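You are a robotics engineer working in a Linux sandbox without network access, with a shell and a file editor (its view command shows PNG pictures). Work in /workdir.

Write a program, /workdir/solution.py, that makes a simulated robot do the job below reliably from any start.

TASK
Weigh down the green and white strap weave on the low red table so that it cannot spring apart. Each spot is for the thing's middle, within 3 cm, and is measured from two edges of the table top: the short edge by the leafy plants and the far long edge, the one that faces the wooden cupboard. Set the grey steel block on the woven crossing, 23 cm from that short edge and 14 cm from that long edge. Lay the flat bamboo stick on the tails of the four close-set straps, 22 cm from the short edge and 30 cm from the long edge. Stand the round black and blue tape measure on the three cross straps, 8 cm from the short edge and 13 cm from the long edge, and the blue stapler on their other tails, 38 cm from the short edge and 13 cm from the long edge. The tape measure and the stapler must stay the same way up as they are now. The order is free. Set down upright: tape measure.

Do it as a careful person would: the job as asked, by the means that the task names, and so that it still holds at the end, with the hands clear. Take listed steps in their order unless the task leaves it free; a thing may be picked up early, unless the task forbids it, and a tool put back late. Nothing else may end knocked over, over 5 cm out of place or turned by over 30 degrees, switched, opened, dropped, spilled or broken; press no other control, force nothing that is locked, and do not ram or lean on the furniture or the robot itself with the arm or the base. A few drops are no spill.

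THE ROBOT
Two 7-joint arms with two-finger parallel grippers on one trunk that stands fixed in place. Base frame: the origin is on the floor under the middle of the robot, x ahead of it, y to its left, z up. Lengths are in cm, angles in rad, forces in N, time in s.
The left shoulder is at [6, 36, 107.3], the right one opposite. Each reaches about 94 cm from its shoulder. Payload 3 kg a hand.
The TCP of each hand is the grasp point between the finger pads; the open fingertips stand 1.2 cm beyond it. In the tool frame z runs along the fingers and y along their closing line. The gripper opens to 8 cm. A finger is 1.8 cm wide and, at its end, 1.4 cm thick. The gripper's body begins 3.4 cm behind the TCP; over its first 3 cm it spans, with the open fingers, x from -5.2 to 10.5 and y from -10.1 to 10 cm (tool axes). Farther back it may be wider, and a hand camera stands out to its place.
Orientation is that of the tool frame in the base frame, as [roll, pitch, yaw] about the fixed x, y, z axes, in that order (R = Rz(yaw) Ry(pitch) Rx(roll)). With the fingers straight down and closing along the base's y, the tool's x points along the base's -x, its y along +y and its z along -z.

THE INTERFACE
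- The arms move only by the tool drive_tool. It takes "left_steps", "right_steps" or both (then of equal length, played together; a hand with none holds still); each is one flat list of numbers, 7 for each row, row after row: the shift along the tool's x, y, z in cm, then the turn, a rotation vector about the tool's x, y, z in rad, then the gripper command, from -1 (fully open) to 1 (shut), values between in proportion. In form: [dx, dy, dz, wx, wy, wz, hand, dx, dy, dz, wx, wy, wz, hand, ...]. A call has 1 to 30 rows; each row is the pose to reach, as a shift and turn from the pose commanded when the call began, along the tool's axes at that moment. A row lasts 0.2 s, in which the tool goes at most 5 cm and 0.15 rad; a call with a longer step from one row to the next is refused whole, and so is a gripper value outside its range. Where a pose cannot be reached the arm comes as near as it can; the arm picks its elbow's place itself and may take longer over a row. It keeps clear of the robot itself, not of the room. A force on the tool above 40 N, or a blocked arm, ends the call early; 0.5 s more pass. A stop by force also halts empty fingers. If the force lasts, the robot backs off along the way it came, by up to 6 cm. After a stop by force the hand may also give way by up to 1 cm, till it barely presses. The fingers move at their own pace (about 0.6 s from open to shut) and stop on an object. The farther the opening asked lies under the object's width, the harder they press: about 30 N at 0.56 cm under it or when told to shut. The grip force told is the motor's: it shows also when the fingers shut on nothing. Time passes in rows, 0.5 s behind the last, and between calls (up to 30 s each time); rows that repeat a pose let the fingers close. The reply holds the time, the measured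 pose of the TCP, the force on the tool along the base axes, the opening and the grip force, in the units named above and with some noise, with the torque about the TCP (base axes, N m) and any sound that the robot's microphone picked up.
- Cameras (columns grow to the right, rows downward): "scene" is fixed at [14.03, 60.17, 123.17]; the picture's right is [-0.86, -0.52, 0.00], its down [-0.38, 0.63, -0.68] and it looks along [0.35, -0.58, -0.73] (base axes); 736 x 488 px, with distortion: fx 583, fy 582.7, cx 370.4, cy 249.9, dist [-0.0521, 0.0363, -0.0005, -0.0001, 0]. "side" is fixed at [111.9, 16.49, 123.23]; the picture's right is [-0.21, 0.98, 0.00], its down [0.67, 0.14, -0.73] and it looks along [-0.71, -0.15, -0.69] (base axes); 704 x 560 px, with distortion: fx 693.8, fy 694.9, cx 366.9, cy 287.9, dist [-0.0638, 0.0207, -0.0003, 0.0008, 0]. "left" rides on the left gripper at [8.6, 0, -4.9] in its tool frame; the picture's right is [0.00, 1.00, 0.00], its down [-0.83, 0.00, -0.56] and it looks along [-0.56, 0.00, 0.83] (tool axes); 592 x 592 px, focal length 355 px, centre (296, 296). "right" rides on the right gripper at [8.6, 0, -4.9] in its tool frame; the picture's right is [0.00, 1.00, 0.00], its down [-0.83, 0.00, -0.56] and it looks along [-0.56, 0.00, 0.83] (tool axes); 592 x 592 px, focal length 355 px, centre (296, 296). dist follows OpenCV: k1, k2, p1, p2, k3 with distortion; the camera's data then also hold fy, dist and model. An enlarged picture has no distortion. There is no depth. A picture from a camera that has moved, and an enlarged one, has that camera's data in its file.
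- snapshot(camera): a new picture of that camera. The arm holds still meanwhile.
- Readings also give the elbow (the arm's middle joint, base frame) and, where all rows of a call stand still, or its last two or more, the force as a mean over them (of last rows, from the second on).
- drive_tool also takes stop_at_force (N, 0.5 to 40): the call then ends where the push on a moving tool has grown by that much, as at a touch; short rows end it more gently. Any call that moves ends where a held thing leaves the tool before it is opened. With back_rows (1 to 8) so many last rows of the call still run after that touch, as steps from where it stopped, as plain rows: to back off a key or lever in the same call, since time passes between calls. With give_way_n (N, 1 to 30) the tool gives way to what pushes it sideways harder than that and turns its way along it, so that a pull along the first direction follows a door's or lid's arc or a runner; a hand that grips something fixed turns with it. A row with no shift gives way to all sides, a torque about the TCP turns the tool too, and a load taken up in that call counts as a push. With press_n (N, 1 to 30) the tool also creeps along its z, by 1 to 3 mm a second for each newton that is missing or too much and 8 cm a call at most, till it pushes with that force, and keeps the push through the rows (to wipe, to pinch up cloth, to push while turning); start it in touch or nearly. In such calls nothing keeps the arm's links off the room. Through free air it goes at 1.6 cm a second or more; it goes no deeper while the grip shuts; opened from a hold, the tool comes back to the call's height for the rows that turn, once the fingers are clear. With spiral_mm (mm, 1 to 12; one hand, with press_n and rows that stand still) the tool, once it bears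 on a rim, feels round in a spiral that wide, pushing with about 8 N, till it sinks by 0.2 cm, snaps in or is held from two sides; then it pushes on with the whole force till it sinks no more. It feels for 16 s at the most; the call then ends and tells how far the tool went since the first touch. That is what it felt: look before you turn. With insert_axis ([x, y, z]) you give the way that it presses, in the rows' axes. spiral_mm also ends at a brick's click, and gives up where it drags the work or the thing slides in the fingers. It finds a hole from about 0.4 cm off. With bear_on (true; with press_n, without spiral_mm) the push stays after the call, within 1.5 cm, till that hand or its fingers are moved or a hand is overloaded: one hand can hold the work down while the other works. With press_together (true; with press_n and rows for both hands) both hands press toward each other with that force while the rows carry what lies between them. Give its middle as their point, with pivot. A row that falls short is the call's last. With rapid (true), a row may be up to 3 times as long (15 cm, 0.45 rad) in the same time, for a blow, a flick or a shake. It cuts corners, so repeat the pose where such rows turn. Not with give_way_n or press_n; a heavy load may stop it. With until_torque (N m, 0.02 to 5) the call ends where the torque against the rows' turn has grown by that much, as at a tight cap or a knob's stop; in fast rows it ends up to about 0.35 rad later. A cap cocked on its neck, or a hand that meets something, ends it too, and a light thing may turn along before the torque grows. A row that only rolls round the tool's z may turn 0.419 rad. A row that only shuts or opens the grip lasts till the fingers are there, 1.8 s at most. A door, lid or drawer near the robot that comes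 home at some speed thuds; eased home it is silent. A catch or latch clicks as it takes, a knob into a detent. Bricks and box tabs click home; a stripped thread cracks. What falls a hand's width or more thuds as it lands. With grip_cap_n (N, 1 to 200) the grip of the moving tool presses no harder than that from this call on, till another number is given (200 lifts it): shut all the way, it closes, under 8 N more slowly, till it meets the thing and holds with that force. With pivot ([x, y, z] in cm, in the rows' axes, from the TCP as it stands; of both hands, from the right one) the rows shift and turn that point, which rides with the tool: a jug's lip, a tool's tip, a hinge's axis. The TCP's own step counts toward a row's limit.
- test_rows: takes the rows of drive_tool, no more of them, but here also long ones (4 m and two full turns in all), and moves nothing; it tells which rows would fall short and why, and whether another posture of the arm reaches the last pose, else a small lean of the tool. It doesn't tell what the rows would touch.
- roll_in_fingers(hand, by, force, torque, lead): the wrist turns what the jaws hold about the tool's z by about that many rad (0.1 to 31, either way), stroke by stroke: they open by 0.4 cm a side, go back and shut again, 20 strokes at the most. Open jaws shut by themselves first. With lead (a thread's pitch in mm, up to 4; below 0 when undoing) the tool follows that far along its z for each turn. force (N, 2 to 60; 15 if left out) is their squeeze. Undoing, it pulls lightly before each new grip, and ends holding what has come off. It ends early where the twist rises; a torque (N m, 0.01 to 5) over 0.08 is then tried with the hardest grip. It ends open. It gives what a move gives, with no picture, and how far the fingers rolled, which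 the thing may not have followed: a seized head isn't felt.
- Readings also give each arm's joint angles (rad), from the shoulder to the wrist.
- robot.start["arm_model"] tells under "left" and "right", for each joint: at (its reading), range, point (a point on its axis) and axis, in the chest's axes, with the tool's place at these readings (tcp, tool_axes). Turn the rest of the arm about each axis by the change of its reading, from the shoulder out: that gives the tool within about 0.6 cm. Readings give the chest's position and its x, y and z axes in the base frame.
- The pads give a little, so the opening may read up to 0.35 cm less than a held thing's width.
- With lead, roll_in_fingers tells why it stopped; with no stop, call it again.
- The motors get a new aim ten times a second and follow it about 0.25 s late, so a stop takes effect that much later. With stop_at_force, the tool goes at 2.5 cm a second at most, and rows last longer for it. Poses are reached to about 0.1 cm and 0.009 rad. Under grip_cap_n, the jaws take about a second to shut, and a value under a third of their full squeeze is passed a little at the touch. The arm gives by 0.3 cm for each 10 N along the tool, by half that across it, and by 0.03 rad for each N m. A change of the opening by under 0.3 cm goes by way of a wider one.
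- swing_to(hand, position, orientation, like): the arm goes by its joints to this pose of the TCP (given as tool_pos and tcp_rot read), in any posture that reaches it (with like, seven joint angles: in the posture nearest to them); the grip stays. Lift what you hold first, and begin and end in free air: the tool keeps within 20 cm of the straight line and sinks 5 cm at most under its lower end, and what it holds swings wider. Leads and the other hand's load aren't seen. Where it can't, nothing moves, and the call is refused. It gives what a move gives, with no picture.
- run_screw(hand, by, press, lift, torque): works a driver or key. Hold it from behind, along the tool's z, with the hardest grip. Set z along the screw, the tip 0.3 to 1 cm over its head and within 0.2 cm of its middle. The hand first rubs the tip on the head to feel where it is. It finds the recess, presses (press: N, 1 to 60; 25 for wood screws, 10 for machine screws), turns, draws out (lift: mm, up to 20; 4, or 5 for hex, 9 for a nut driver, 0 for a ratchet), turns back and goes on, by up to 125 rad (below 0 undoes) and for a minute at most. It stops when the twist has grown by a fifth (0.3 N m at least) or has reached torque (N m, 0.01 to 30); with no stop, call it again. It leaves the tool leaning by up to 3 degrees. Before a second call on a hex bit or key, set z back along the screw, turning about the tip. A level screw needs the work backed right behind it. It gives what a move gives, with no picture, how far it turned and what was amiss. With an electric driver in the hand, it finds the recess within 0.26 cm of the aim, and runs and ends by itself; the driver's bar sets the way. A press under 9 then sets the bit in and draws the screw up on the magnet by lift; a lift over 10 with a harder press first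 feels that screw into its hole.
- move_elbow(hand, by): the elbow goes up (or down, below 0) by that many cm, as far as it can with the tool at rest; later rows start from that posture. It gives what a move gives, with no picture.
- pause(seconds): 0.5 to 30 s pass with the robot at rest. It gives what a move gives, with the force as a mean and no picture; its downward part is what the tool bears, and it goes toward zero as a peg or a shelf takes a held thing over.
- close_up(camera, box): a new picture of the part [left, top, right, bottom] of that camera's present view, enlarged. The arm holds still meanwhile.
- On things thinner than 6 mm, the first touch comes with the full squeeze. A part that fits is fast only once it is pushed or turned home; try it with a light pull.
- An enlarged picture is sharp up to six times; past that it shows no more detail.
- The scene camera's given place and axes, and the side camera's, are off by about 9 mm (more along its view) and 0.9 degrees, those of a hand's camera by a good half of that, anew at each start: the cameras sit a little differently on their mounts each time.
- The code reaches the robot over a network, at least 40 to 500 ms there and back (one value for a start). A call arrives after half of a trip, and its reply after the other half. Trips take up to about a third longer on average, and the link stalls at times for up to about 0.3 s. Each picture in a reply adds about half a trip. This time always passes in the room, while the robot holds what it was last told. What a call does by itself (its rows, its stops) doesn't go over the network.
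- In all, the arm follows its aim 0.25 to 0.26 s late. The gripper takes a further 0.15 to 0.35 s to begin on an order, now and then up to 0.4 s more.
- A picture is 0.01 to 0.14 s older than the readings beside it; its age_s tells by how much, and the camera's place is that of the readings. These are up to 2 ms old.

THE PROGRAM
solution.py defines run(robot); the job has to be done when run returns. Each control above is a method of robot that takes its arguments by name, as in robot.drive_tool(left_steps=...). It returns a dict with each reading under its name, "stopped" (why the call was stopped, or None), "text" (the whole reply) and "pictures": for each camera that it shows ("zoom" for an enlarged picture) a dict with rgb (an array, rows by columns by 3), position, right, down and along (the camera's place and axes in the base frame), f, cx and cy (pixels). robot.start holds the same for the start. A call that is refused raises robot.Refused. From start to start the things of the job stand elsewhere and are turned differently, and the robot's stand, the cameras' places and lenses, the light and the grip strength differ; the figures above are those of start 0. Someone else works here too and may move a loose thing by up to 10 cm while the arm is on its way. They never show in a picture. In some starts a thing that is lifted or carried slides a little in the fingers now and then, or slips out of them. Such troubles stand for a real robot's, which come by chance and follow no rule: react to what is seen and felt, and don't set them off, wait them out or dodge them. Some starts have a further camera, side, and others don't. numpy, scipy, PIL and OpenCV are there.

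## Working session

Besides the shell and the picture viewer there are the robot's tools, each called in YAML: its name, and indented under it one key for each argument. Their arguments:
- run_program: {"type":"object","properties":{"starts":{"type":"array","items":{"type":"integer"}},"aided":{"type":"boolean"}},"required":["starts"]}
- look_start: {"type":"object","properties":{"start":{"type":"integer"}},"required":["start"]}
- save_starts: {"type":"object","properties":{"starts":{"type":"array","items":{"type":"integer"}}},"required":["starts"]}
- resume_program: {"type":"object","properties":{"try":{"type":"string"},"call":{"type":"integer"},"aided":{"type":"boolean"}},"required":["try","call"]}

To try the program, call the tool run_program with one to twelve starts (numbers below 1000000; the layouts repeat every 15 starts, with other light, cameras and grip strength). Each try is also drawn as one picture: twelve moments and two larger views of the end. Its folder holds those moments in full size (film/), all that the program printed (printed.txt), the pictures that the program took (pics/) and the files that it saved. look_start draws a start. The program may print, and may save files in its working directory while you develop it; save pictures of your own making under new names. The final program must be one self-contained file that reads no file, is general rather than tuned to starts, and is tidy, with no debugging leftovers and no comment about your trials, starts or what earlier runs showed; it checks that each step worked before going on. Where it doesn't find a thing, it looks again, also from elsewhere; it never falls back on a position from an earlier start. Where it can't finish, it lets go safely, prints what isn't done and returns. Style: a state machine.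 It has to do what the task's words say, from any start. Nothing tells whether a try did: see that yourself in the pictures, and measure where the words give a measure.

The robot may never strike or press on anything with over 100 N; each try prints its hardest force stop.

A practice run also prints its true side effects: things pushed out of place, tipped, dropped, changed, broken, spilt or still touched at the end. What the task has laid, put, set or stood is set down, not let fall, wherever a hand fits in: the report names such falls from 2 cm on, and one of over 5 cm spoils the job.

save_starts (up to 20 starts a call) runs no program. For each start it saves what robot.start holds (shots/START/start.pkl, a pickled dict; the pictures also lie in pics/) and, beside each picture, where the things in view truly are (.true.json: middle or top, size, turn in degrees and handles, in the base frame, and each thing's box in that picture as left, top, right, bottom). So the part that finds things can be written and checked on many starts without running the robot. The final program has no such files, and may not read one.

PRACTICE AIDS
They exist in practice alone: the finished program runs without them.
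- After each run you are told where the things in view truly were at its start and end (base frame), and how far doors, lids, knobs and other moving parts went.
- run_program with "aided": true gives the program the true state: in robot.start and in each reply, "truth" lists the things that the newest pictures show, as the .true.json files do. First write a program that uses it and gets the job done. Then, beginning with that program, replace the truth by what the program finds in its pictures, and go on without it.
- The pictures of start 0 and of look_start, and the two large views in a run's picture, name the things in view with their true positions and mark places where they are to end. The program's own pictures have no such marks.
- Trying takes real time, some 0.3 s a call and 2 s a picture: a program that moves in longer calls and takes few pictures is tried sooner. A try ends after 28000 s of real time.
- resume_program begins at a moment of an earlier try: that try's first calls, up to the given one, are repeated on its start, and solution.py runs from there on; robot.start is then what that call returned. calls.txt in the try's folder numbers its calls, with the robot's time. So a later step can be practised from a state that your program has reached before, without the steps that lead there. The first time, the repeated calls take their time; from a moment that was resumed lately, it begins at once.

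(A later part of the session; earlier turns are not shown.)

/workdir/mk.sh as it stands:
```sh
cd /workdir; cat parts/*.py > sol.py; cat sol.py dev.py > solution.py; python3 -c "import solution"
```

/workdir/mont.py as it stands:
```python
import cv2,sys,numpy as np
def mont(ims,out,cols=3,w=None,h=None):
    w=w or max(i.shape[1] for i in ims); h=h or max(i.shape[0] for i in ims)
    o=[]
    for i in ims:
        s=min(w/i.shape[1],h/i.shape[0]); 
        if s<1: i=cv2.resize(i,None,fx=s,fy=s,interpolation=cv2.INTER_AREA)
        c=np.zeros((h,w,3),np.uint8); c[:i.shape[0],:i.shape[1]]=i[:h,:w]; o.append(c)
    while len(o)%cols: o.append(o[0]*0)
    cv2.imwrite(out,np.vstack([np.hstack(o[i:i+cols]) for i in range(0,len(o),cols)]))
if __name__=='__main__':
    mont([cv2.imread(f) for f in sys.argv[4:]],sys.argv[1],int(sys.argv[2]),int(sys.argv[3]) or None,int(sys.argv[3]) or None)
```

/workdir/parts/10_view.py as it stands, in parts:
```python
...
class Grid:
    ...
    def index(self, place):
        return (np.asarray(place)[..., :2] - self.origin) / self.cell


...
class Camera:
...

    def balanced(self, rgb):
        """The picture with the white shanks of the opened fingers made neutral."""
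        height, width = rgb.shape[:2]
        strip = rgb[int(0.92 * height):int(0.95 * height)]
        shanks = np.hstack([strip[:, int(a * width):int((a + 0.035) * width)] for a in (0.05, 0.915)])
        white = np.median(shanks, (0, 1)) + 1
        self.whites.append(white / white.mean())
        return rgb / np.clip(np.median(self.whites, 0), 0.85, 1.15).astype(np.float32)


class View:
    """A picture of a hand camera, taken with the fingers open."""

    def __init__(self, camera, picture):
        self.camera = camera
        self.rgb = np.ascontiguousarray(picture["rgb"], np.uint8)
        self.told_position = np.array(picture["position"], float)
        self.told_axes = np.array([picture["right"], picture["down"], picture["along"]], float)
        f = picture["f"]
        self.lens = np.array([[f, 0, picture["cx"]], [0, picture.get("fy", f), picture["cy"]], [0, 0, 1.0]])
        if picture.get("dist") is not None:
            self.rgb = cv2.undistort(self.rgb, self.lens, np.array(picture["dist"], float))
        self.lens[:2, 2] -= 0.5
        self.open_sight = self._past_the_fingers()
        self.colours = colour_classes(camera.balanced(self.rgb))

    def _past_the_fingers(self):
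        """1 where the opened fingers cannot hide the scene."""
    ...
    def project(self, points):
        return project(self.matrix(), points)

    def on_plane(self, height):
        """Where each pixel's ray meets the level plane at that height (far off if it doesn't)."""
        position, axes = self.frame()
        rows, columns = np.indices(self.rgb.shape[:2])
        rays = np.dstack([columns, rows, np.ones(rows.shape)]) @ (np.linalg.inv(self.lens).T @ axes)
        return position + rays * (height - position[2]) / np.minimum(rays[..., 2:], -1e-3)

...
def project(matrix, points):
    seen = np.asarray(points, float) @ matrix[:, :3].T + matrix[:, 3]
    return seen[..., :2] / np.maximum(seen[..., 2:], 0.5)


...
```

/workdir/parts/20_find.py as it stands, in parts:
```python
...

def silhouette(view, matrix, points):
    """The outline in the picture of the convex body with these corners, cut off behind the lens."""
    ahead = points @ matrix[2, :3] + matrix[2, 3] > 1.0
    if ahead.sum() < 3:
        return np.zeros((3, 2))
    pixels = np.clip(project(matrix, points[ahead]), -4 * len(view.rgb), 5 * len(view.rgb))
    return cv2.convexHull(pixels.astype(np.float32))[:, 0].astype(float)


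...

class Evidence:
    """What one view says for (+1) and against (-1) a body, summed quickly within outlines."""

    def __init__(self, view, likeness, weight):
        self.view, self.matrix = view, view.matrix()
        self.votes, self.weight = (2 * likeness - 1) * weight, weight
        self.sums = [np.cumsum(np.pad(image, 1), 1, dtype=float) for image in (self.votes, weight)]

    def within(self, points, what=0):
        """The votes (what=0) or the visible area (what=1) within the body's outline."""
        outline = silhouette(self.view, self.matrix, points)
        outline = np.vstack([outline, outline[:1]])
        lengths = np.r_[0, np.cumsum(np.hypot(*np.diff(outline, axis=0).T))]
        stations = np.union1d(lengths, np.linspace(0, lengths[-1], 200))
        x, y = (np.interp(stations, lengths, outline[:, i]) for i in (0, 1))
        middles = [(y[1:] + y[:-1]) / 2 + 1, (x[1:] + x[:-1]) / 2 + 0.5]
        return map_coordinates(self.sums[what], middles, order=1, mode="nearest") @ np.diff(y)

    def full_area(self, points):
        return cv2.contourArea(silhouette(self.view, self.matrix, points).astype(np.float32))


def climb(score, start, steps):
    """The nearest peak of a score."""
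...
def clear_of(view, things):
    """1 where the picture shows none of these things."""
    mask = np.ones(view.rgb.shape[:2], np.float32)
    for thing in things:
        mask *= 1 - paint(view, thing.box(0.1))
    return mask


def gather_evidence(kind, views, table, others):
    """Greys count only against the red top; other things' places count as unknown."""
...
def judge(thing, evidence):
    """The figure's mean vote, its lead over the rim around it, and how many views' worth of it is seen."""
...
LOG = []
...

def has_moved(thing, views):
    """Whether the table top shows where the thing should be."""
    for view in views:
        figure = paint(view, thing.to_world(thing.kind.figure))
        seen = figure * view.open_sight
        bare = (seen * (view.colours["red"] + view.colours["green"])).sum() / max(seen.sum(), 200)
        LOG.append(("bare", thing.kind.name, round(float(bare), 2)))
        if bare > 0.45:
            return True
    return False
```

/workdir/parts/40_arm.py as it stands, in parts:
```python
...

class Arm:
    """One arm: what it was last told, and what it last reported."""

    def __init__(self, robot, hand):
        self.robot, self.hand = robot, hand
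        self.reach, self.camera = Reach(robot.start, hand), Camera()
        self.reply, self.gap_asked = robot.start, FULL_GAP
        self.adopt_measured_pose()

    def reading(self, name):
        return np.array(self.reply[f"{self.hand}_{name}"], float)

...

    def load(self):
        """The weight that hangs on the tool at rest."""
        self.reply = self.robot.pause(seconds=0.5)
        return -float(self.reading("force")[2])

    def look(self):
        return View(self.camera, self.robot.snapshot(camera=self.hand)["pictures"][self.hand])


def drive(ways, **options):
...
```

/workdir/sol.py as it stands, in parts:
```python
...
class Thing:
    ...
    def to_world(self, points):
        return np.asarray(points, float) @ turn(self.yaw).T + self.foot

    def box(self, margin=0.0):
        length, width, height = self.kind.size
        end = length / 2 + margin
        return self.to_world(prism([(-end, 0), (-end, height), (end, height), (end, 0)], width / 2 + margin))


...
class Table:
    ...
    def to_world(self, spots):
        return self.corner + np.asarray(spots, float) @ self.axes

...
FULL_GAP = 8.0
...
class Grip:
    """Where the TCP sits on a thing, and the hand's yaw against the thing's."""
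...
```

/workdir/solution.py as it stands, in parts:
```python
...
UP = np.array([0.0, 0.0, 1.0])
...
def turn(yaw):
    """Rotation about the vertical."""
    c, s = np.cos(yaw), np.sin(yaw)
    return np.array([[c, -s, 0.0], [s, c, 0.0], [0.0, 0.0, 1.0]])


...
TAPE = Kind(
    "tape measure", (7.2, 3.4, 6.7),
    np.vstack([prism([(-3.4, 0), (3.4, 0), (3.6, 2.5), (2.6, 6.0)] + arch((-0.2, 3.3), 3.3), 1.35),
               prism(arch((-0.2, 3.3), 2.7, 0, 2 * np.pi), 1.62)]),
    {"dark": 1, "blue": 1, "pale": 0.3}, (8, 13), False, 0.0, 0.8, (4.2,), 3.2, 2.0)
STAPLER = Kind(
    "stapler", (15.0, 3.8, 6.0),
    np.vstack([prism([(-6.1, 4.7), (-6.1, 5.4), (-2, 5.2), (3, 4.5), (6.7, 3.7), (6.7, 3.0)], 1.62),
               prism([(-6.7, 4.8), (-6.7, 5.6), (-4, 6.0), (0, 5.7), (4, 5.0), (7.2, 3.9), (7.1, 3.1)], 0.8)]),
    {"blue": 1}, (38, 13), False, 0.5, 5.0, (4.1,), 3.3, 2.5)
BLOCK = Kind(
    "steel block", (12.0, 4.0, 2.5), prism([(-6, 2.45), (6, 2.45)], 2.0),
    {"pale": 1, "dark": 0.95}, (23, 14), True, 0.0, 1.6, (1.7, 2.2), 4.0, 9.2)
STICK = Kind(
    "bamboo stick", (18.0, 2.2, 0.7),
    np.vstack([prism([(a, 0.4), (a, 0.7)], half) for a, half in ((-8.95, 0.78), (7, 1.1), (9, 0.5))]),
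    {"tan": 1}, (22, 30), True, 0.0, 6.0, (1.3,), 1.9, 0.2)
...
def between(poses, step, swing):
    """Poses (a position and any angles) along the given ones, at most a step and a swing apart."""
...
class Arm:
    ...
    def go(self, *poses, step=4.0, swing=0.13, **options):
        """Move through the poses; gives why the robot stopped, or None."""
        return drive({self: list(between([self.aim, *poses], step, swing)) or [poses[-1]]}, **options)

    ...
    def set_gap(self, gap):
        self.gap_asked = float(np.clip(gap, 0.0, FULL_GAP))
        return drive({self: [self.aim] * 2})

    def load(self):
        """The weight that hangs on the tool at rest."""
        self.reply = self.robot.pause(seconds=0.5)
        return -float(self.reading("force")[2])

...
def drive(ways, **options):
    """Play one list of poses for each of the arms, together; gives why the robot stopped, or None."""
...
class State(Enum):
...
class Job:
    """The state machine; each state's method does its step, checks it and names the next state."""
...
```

View /workdir/runs/008_start12/film.png

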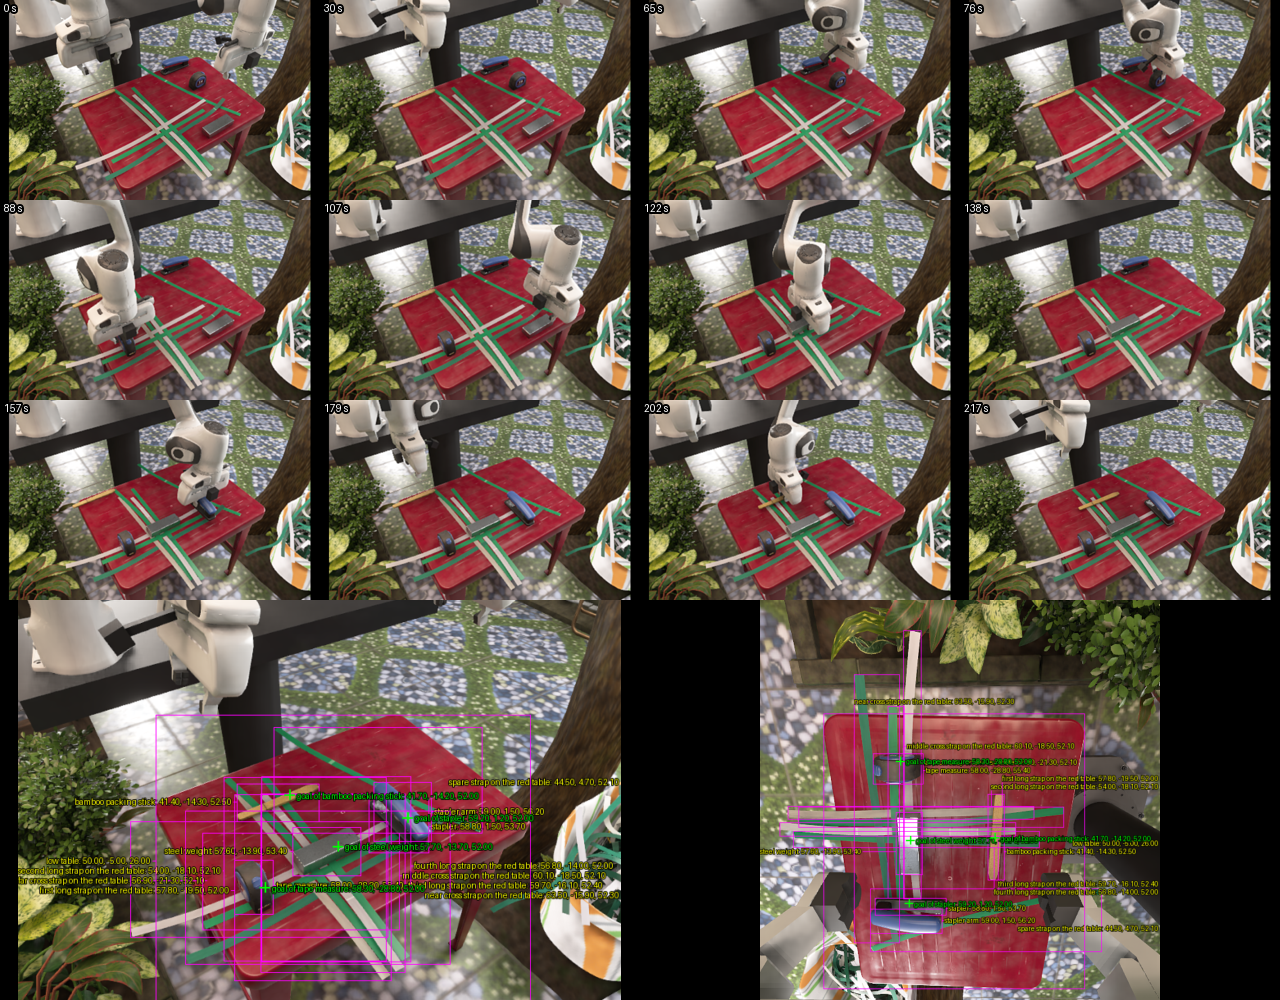

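```bash
cd /workdir; sh mk.sh; cat >> solution.py <<'E'

def _carry(self):
    arm, move = self.arm, self.move; kind = move.thing.kind
    snap = lambda: self.robot.snapshot(camera=arm.hand)
    snap()
    poses = [(p + 1.2 * UP, y, 0.0) for p, y in self.route]
    base = arm.aim
    offs = {TAPE: [(0, 1.0, 0), (0.6, 2.2, 0), (0, 0.5, 0.25)], STAPLER: [(0, 1.0, 0), (1, 0.5, 0.2), (0, 0.8, -0.2)],
            BLOCK: [(0, 1.0, 0), (0.5, 1.0, 0.15), (0, 0.6, -0.2)], STICK: [(1.5, 0.2, 0), (0, 0.3, -0.12)]}[kind]
    for a, z, tilt in offs:
        arm.set_gap(kind.grip_width + 0.7)
        arm.go((base[0] + turn(base[1]) @ (a, 0, z), base[1], tilt), step=0.4, swing=0.05)
        arm.set_gap(kind.grip_width + 0.15); snap()
    arm.set_gap(kind.grip_width + 0.7); arm.go(base, step=0.4, swing=0.05); arm.set_gap(kind.grip_width); arm.set_gap(0)
    arm.go(poses[0], step=0.6); snap()
    way = list(between(poses, 1.4, 0.1))
    for i in range(0, len(way), 7):
        drive({arm: way[i:i + 7]}); snap()
    return State.SET_DOWN
Job.carry = _carry
E
```

```text
(no output)
```

run_program:
  starts: [15,18]
  aided: true

```text
start 15: the program ran to its end; ended at 279 s after 181 calls; force stops 0; side effects: none; picture: runs/010_start15/film.png
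truly, at the start (base frame, cm): steel weight middle [59.6, 31.8, 53.2], turned 90.0 degrees; red table top top [55.0, 5.0, 52.0], turned 88.0 degrees; bamboo packing stick middle [34.3, -17.5, 52.4], turned 90.0 degrees; tape measure middle [48.5, 11.3, 55.4], turned 90.0 degrees; stapler middle [37.7, 28.0, 53.6], turned 90.0 degrees; far cross strap on the red table middle [61.8, -8.8, 52.2]; first long strap on the red table middle [62.6, -7.0, 52.1]; middle cross strap on the red table middle [64.8, -5.7, 52.1]; third long strap on the red table middle [64.2, -3.4, 52.6]; near cross strap on the red table middle [68.0, -2.9, 52.3]; second long strap on the red table middle [58.7, -5.8, 52.1]; fourth long strap on the red table middle [61.1, -1.6, 52.1]; spare strap on the red table middle [49.5, 14.7, 52.1]; stapler arm middle [37.7, 28.1, 56.1], turned to -0.0 degrees (shut 0.0, open 9.0); low table middle [55.0, 5.0, 26.0], turned 88.0 degrees
truly, at the end (base frame, cm): steel weight middle [61.9, -3.9, 53.4], turned 89.0 degrees; red table top top [55.0, 5.0, 52.0], turned 88.0 degrees; bamboo packing stick middle [46.0, -4.3, 52.5], turned 88.0 degrees; tape measure middle [62.8, -18.6, 55.4], turned -2.0 degrees; stapler middle [63.6, 11.1, 53.7], turned 178.0 degrees; stapler arm middle [63.5, 11.2, 56.2], turned to -0.0 degrees (shut 0.0, open 9.0); far cross strap on the red table middle [61.8, -8.8, 52.1]; spare strap on the red table middle [49.5, 14.7, 52.1]; second long strap on the red table middle [58.7, -5.8, 52.1]; first long strap on the red table middle [62.6, -7.0, 52.0]; middle cross strap on the red table middle [64.8, -5.7, 52.1]; third long strap on the red table middle [64.2, -3.4, 52.4]; fourth long strap on the red table middle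 [61.1, -1.6, 52.0]; near cross strap on the red table middle [68.0, -2.9, 52.3]; low table middle [55.0, 5.0, 26.0], turned 88.0 degrees
truly, parts that move: stapler arm turns from 0 (shut) to 9 (open) degrees: -0 at the start, -0 to -0 on the way, -0 at the end
Done: the tape measure is 0.2 cm from its spot.
Done: the steel block is 0.5 cm from its spot.
Done: the stapler is 0.2 cm from its spot.
Done: the bamboo stick is 0.1 cm from its spot.

start 18: the program ran to its end; ended at 257 s after 181 calls; force stops 0; side effects: none; picture: runs/010_start18/film.png
truly, at the start (base frame, cm): steel weight middle [49.8, 25.6, 53.2], turned 90.0 degrees; red table top top [50.0, 0.0, 52.0], turned 88.0 degrees; bamboo packing stick middle [31.1, -9.0, 52.4], turned 90.0 degrees; tape measure middle [47.1, 13.0, 55.4], turned 90.0 degrees; stapler middle [35.3, 17.9, 53.6], turned 90.0 degrees; far cross strap on the red table middle [56.8, -13.8, 52.2]; first long strap on the red table middle [57.6, -11.9, 52.1]; middle cross strap on the red table middle [59.8, -10.7, 52.1]; second long strap on the red table middle [53.7, -10.8, 52.1]; third long strap on the red table middle [59.2, -8.3, 52.6]; near cross strap on the red table middle [63.0, -7.9, 52.3]; fourth long strap on the red table middle [56.1, -6.5, 52.1]; stapler arm middle [35.3, 18.1, 56.1], turned to -0.0 degrees (shut 0.0, open 9.0); spare strap on the red table middle [44.5, 9.7, 52.1]; low table middle [50.0, 0.0, 26.0], turned 88.0 degrees
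truly, at the end (base frame, cm): steel weight middle [57.5, -8.7, 53.4], turned 89.0 degrees; red table top top [50.0, 0.0, 52.0], turned 88.0 degrees; bamboo packing stick middle [41.4, -9.5, 52.5], turned 89.0 degrees; tape measure middle [58.0, -23.6, 55.4], turned -1.0 degrees; stapler middle [58.7, 6.5, 53.7], turned -1.0 degrees; stapler arm middle [58.8, 6.5, 56.2], turned to -0.0 degrees (shut 0.0, open 9.0); far cross strap on the red table middle [56.8, -13.8, 52.1]; spare strap on the red table middle [44.4, 9.7, 52.1]; second long strap on the red table middle [53.7, -10.8, 52.1]; first long strap on the red table middle [57.6, -11.9, 52.0]; middle cross strap on the red table middle [59.8, -10.7, 52.1]; third long strap on the red table middle [59.2, -8.4, 52.4]; fourth long strap on the red table middle [56.1, -6.5, 52.0]; near cross strap on the red table middle [63.0, -7.9, 52.3]; low table middle [50.0, 0.0, 26.0], turned 88.0 degrees
truly, parts that move: stapler arm turns from 0 (shut) to 9 (open) degrees: -0 at the start, -0 to 0.2 on the way, -0 at the end
Done: the tape measure is 0.2 cm from its spot.
Done: the steel block is 0.1 cm from its spot.
Done: the stapler is 0.1 cm from its spot.
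Done: the bamboo stick is 0.3 cm from its spot.
```

```bash
cd /workdir; cp solution.py my/sol_010.py; sh mk.sh; python3 - <<'E'
import pickle,cv2,numpy as np,re
from mont import mont
d='runs/010_start15'
sh={n:(c,r) for c,r,n in pickle.load(open(d+'/shots.pkl','rb'))}
st=None; groups=[]
for l in open(d+'/log.txt'):
    if l.startswith('=='):
        st=l.split()[1]
        if st=='carry': groups.append([])
    elif st=='carry' and ' snapshot ' in l: groups[-1].append(int(l.split()[0]))
print(groups)
ims=[]
for g in groups:
    for n in (g[0],g[2],g[-4] if len(g)>7 else g[-3],g[-1]):
        c,r=sh[n]; ims.append(r['pictures'][c]['rgb'][...,::-1].copy())
mont(ims,'my/a.png',4,370,370)
E
```

```text
[[17, 21, 25, 29, 35, 37, 39, 41, 43], [62, 66, 70, 74, 80, 82, 84, 86, 88], [106, 110, 114, 118, 124, 126, 128, 130, 132], [152, 156, 160, 166, 168, 170]]
```

View /workdir/my/a.png

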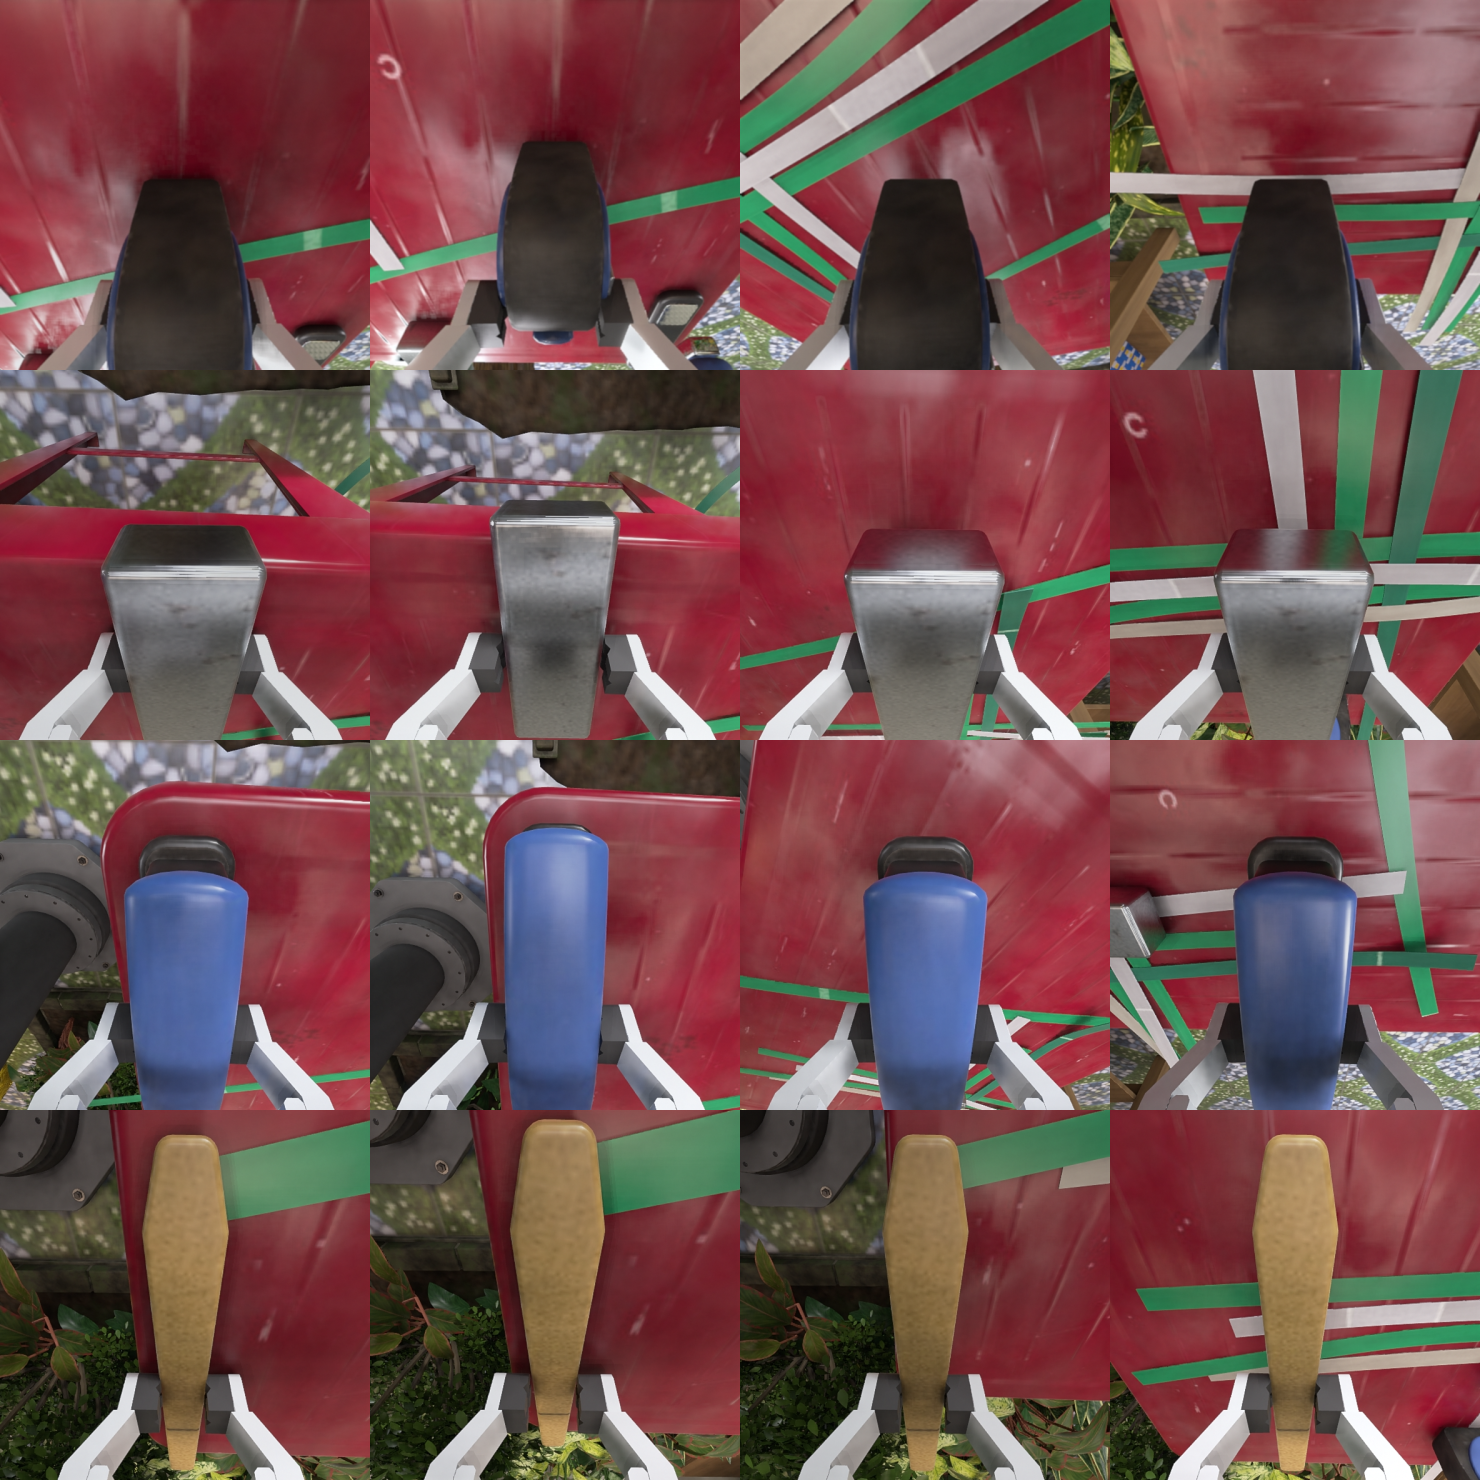

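```bash
cd /workdir && python3 - <<'E'
def sub(f,a,b):
    s=open(f).read(); assert s.count(a)==1,(f,a,s.count(a)); open(f,'w').write(s.replace(a,b))
f='parts/10_view.py'
sub(f,'''    def balanced(self, rgb):
        """The picture with the white shanks of the opened fingers made neutral."""
''','''    def learn_white(self, rgb):
        """Note the colour of the opened fingers' white shanks."""
''')
sub(f,'''        self.whites.append(white / white.mean())
''','''        self.whites.append(white / white.mean())

    def balanced(self, rgb):
''')
sub(f,'''    """A picture of a hand camera, taken with the fingers open."""

    def __init__(self, camera, picture):
''','''    """A picture of a hand camera; the fingers are fully open unless their corners are given."""

    def __init__(self, camera, picture, fingers=None):
''')
sub(f,'''        self.open_sight = self._past_the_fingers()
''','''        if fingers is None:
            camera.learn_white(self.rgb)
            self.open_sight = self._past_the_fingers()
        else:
            self.open_sight = 1 - np.maximum(*map(self.paint, fingers))
''')
sub(f,'''    def on_plane(self, height):
''','''    def silhouette(self, points, matrix=None):
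        """The outline of the convex body with these corners, cut off behind the lens."""
        matrix = self.matrix() if matrix is None else matrix
        ahead = points @ matrix[2, :3] + matrix[2, 3] > 1.0
        if ahead.sum() < 3:
            return np.zeros((3, 2))
        pixels = np.clip(project(matrix, points[ahead]), -4 * len(self.rgb), 5 * len(self.rgb))
        return cv2.convexHull(pixels.astype(np.float32))[:, 0].astype(float)

    def paint(self, points):
        """A mask of the convex body with these corners."""
        mask = np.zeros(self.rgb.shape[:2], np.float32)
        return cv2.fillConvexPoly(mask, np.int32(np.round(self.silhouette(points))), 1)

    def on_plane(self, height):
''')
f='parts/20_find.py'
s=open(f).read()
i=s.index('def silhouette'); j=s.index('class Evidence')
s=s[:i]+s[j:]
s=s.replace('silhouette(self.view, self.matrix, points)','self.view.silhouette(points, self.matrix)').replace('paint(view, thing.box(0.1))','view.paint(thing.box(0.1))')
i=s.index('def has_moved')
s=s[:i]+'''def has_moved(thing, views):
    """Whether a view shows the table top, or green straps, where the thing should be."""
    for view in views:
        bare, _, seen = judge(thing, [Evidence(view, view.colours["red"] + view.colours["green"], view.open_sight)])
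        LOG.append(("bare", thing.kind.name, round(float(bare), 2), round(float(seen), 2)))
        if bare > -0.2 and seen > 0.5:
            return True
    return False


def find_in_fingers(thing, tcp, view, table):
    """How far a held thing has slid along, sunk and pitched about the TCP from where it should be."""
    evidence, = gather_evidence(thing.kind, [view], table, [])
    axes = turn(thing.yaw)
    figure = (thing.to_world(thing.kind.figure) - tcp) @ axes
    steps = np.array([1.0, 1.0, 2.5 / thing.kind.size[0]])
    area = evidence.within(thing.to_world(thing.kind.figure), 1)

    def votes(slide):
        along, sunk, pitch = slide
        slid = Rotation.from_rotvec([0, pitch, 0]).apply(figure + (along, 0, -sunk))
        return evidence.within(tcp + slid @ axes.T) - 0.004 * area * np.sum((slide / steps) ** 2)

    slide, _ = max((climb(votes, (0, sunk, 0), 0.6 * steps) for sunk in (0, 1.5)), key=lambda found: found[1])
    return climb(votes, slide, 0.3 * steps)[0]
'''
open(f,'w').write(s)
f='parts/40_arm.py'
sub(f,'''    def load(self):
        """The weight that hangs on the tool at rest."""
        self.reply = self.robot.pause(seconds=0.5)
        return -float(self.reading("force")[2])

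    def look(self):
        return View(self.camera, self.robot.snapshot(camera=self.hand)["pictures"][self.hand])
''','''    def look(self):
        fingers = None if self.gap_asked == FULL_GAP else finger_corners(self.position, self.axes, self.gap)
        return View(self.camera, self.robot.snapshot(camera=self.hand)["pictures"][self.hand], fingers)
''')
sub(f,'''class Arm:
''','''def finger_corners(position, axes, gap):
    """Corner points of each of the two fingers."""
    profile = ((-0.1, 1.4), (1.6, 1.4), (2.3, -1.0), (4.0, -3.4), (0.8, -3.4), (-0.1, -1.4))
    return [position + np.array([(x, side * (gap / 2 + y), z) for y, z in profile for x in (-1.2, 1.2)]) @ axes.T
            for side in (-1, 1)]


class Arm:
''')
E
sh mk.sh; cat > t_held.py <<'E'
import sys,glob,pickle,re,numpy as np,sol as S,data2,cv2
from mont import mont
from scipy.spatial.transform import Rotation as R
ims=[]
for d in [x for a in sys.argv[1:] for x in sorted(glob.glob(a))]:
    tb,first=data2.load(S,d,8); cams={c:v.camera for n,c,v,T in first}
    sh={n:(c,r) for c,r,n in pickle.load(open(d+'/shots.pkl','rb'))}
    st=None; ref=None
    for l in open(d+'/log.txt'):
        if l.startswith('=='): st=l.split()[1]; ref=None; continue
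        if l.startswith('   move'):
            kind=next(k for k in S.KINDS if k.name in l); g=re.search(r'along=(?:np.float64\()?([-0-9.e]+)\)?, height=([0-9.]+), twist=([0-9.]+)',l); grip=S.Grip(*map(float,g.groups()))
        m=re.search(r'p=\[([^\]]*)\].*?gap=([0-9.]+)',l)
        if m: p=np.array(eval(m.group(1))); gap=float(m.group(2))
        if st=='carry' and ' snapshot ' in l:
            n=int(l.split()[0]); c,r=sh[n]; pic=r['pictures'][c]
            ca=np.array([pic['right'],pic['down'],pic['along']]); ta=np.array([[0,1,0],[-.8265,0,-.563],[-.563,0,.8265]]); axes=ca.T@ta
            yaw=np.arctan2(-axes[0,1],axes[1,1]); tilt=np.arcsin(axes[2,0])
            v=S.View(cams[c],pic,S.finger_corners(p,axes,gap))
            th=S.Thing(kind,p-S.turn(yaw-grip.twist)@[grip.along,0,grip.height],yaw-grip.twist)
            x=S.find_in_fingers(th,p,v,tb)
            t=[t for t in r['truth'] if t['name'] in data2.N and getattr(S,data2.N[t['name']]) is kind]
            tr=(np.array(t[0]['centre'])-p)@S.turn(th.yaw) if t else np.full(3,np.nan)
            if ref is None:
                ref=x,tr; print(); print(d[-7:],kind.name[:6],'ref',x.round(2),end=' ')
                o=v.rgb[...,::-1].copy(); o[v.open_sight<.5]//=2; cv2.polylines(o,[np.int32(v.silhouette(th.to_world(kind.figure)))],True,(0,255,255),1); ims.append(o)
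            else: e=x-ref[0]; u=tr-ref[1]; print(f'| {e[0]:.1f},{e[1]:.1f},{np.degrees(e[2]):.0f} ({u[0]:.1f},{-u[2]:.1f})',end=' ')
mont(ims[:8],'my/a.png',4,370,370)
E
time python3 t_held.py 'runs/010*'
```

```text
start15 tape m ref [ 0.19 -0.36  0.49] | -0.5,0.1,-10 (0.0,1.0) | -0.6,2.0,-16 (-0.6,2.4) | 0.1,-0.1,-7 (0.1,0.7) | -0.2,-0.3,-17 (0.1,0.2) | -0.4,-0.3,-13 (0.2,0.1) | -0.8,1.3,-23 (0.1,0.2) | -1.0,-1.0,-39 (0.1,0.2) | -0.6,-0.3,-6 (0.1,0.2) 
start15 steel  ref [0.19 0.06 0.01] | -0.6,1.0,1 (0.0,1.0) | -0.0,1.1,1 (0.5,1.1) | 0.3,0.6,2 (-0.1,0.7) | 0.1,0.2,3 (-0.2,0.1) | -0.6,-0.1,2 (-0.1,0.1) | -0.7,0.1,-0 (-0.2,0.1) | -0.6,-0.2,4 (-0.1,0.0) | -0.2,-0.6,3 (-0.2,0.1) 
start15 staple ref [ 0.09 -0.3   0.06] | 0.1,1.0,-2 (0.1,1.0) | 1.0,0.4,-2 (1.1,0.5) | -0.0,1.1,-3 (0.0,0.8) | -0.0,0.0,-0 (0.0,-0.0) | -0.1,0.0,-2 (-0.0,-0.0) | -0.2,0.0,-1 (-0.0,-0.1) | -0.1,0.2,-2 (-0.0,-0.0) | -0.2,0.0,-1 (-0.0,-0.0) 
start15 bamboo ref [0.01 0.13 0.  ] | 1.3,-0.1,-1 (1.5,-0.0) | 0.1,0.5,1 (0.1,0.3) | -0.0,-0.0,-0 (0.0,-0.0) | -0.0,0.1,0 (0.0,0.0) | -0.0,-0.1,-0 (-0.0,-0.1) 
start18 tape m ref [-0.01 -0.86  0.25] | -0.2,0.5,-7 (-0.1,1.0) | -0.3,2.4,-6 (-0.7,2.2) | -0.1,-0.2,-5 (-0.1,0.5) | -0.4,-0.1,-15 (-0.0,-0.0) | -0.1,0.1,-8 (-0.1,-0.0) | -0.0,0.2,-4 (-0.1,0.1) | -0.4,-0.3,-2 (-0.1,0.0) | -0.2,-0.1,-2 (-0.1,0.0) 
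start18 steel  ref [0.7  0.04 0.05] | -0.7,1.2,-1 (-0.0,0.9) | -0.3,1.2,-2 (0.5,0.9) | 0.6,0.6,0 (0.0,0.5) | -0.2,0.2,0 (0.0,-0.0) | -0.9,-0.3,4 (-0.0,-0.0) | -0.8,0.2,-2 (-0.1,-0.0) | -0.7,0.2,-2 (0.0,-0.0) | -0.7,0.0,-1 (0.0,-0.1) 
start18 staple ref [-0.09  0.17 -0.01] | -0.0,0.8,0 (0.0,0.9) | -1.0,0.4,1 (-1.0,0.5) | 0.0,0.8,0 (0.0,0.8) | -0.0,-0.0,0 (-0.0,-0.0) | -0.1,1.2,11 (-0.0,0.0) | -0.0,0.1,-0 (-0.1,0.0) | -0.0,-0.0,1 (-0.1,-0.0) 
start18 bamboo ref [ 0.11 -0.04  0.02] | 0.5,0.4,-1 (1.4,0.2) | -0.2,0.4,0 (-0.1,0.3) | -0.2,0.1,-1 (-0.0,-0.1) | 0.0,0.1,0 (0.0,-0.0) | 0.5,-0.1,5 (0.1,-0.1) 
real	0m28.525s
user	0m28.789s
sys	0m1.549s
```

View /workdir/my/a.png

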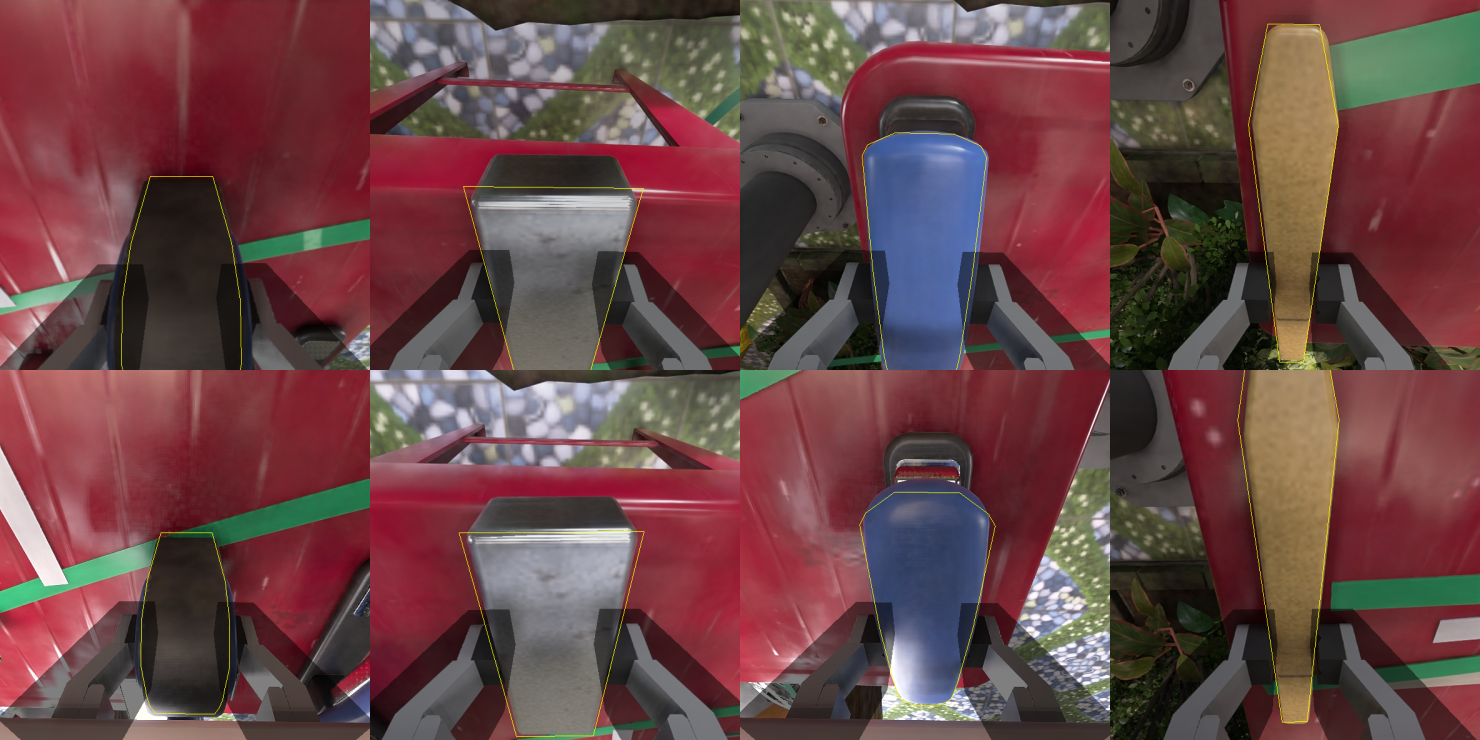

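```bash
cd /workdir && python3 - <<'E'
f='parts/20_find.py'
s=open(f).read()
i=s.index('def find_in_fingers')
s=s[:i]+'''def find_in_fingers(thing, tcp, view, table, before=None):
    """How far a held thing has slid along, sunk and pitched about the TCP from where it should be.

    Without the values from before, it is taken to be level. With them, they stand unless others
    explain the picture clearly better.
    """
    evidence, = gather_evidence(thing.kind, [view], table, [])
    axes = turn(thing.yaw)
    figure = (thing.to_world(thing.kind.figure) - tcp) @ axes
    area = max(evidence.within(thing.to_world(thing.kind.figure), 1), 1.0)
    may_pitch = before is not None and thing.kind is not TAPE
    steps = np.array([0.6, 0.6, 0.1 * may_pitch])
    start = np.zeros(3) if before is None else before

    def match(slide):
        along, sunk, pitch = slide
        slid = Rotation.from_rotvec([0, pitch, 0]).apply(figure + (along, 0, -sunk))
        return evidence.within(tcp + slid @ axes.T) / area - 0.015 * np.linalg.norm((slide - start) * (1, 1, 7))

    slide, best = max((climb(match, start + (0, sunk, 0), steps) for sunk in (0, 1.5)), key=lambda found: found[1])
    LOG.append(("held", (slide - start).round(2), round(best - match(start), 3)))
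    return slide if before is None or best > match(start) + 0.03 else before
'''
open(f,'w').write(s)
s=open('t_held.py').read()
s=s.replace("x=S.find_in_fingers(th,p,v,tb)","x=S.find_in_fingers(th,p,v,tb,ref[0] if ref else None)").replace("e=x-ref[0];","e=S.LOG[-1][1];").replace("{np.degrees(e[2]):.0f} (","{np.degrees(e[2]):.0f} g{S.LOG[-1][2]*100:.0f} (")
open('t_held.py','w').write(s)
s=open('parts/40_arm.py').read()
s=s.replace("((-0.1, 1.4), (1.6, 1.4), (2.3, -1.0), (4.0, -3.4), (0.8, -3.4), (-0.1, -1.4))","((0.0, 1.3), (1.6, 1.3), (2.3, -1.0), (4.0, -3.4), (0.8, -3.4), (0.0, -1.2))").replace("(-1.2, 1.2)]) @ axes.T","(-1.0, 1.0)]) @ axes.T")
open('parts/40_arm.py','w').write(s)
E
sh mk.sh; python3 t_held.py 'runs/010*'
```

```text
start15 tape m ref [-0.48 -1.17  0.  ] | -0.3,0.6,0 g6 (0.0,1.0) | -0.8,2.8,0 g25 (-0.6,2.4) | -0.0,0.1,0 g1 (0.1,0.7) | 0.1,0.2,0 g1 (0.1,0.2) | -0.1,0.1,0 g3 (0.2,0.1) | -0.2,0.5,0 g3 (0.1,0.2) | -0.1,0.1,0 g2 (0.1,0.2) | -0.1,0.4,0 g4 (0.1,0.2) 
start15 steel  ref [0.12 0.09 0.  ] | -0.4,1.0,1 g15 (0.0,1.0) | -0.3,1.1,2 g13 (0.5,1.1) | 0.1,0.5,2 g51 (-0.1,0.7) | 0.3,0.2,3 g8 (-0.2,0.1) | -0.4,0.0,1 g3 (-0.1,0.1) | -0.6,0.0,1 g15 (-0.2,0.1) | -0.6,-0.1,2 g4 (-0.1,0.0) | -0.1,-0.3,0 g3 (-0.2,0.1) 
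start15 staple ref [ 0.08 -0.13  0.  ] | 0.1,0.9,1 g14 (0.1,1.0) | 1.0,0.2,1 g16 (1.1,0.5) | 0.0,0.9,1 g27 (0.0,0.8) | -0.0,-0.2,2 g1 (0.0,-0.0) | -0.0,-0.2,2 g0 (-0.0,-0.0) | -0.2,-0.1,2 g2 (-0.0,-0.1) | -0.1,-0.1,2 g2 (-0.0,-0.0) | -0.2,-0.1,2 g3 (-0.0,-0.0) 
start15 bamboo ref [0.02 0.12 0.  ] | 1.6,-0.1,-1 g23 (1.5,-0.0) | 0.1,0.3,1 g3 (0.1,0.3) | -0.0,-0.0,-0 g1 (0.0,-0.0) | 0.0,0.1,1 g1 (0.0,0.0) | 0.0,-0.1,1 g1 (-0.0,-0.1) 
start18 tape m ref [-0.34 -1.07  0.  ] | -0.2,0.5,0 g6 (-0.1,1.0) | -0.7,2.6,0 g21 (-0.7,2.2) | 0.0,0.1,0 g0 (-0.1,0.5) | -0.1,-0.1,0 g1 (-0.0,-0.0) | -0.1,0.0,0 g0 (-0.1,-0.0) | -0.1,0.1,0 g1 (-0.1,0.1) | -0.1,-0.1,0 g1 (-0.1,0.0) | -0.2,-0.1,0 g2 (-0.1,0.0) 
start18 steel  ref [0.24 0.27 0.  ] | 0.1,0.9,2 g18 (-0.0,0.9) | 0.1,1.0,1 g15 (0.5,0.9) | 0.6,0.4,2 g44 (0.0,0.5) | 0.3,-0.1,3 g8 (0.0,-0.0) | -0.4,-0.3,5 g7 (-0.0,-0.0) | -0.4,-0.1,1 g11 (-0.1,-0.0) | -0.2,-0.1,1 g3 (0.0,-0.0) | -0.2,-0.2,2 g2 (0.0,-0.1) 
start18 staple ref [-0.12  0.11  0.  ] | -0.0,0.9,0 g15 (0.0,0.9) | -1.0,0.4,2 g21 (-1.0,0.5) | 0.1,0.8,-1 g29 (0.0,0.8) | 0.0,0.1,-1 g0 (-0.0,-0.0) | -0.1,0.1,0 g0 (-0.0,0.0) | -0.0,0.1,-1 g1 (-0.1,0.0) | -0.0,0.1,-0 g0 (-0.1,-0.0) 
start18 bamboo ref [-0.08  0.11  0.  ] | 0.6,0.2,1 g7 (1.4,0.2) | 0.1,0.2,1 g4 (-0.1,0.3) | -0.1,-0.1,1 g4 (-0.0,-0.1) | 0.1,-0.1,1 g3 (0.0,-0.0) | 0.2,-0.0,2 g1 (0.1,-0.1) 
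```

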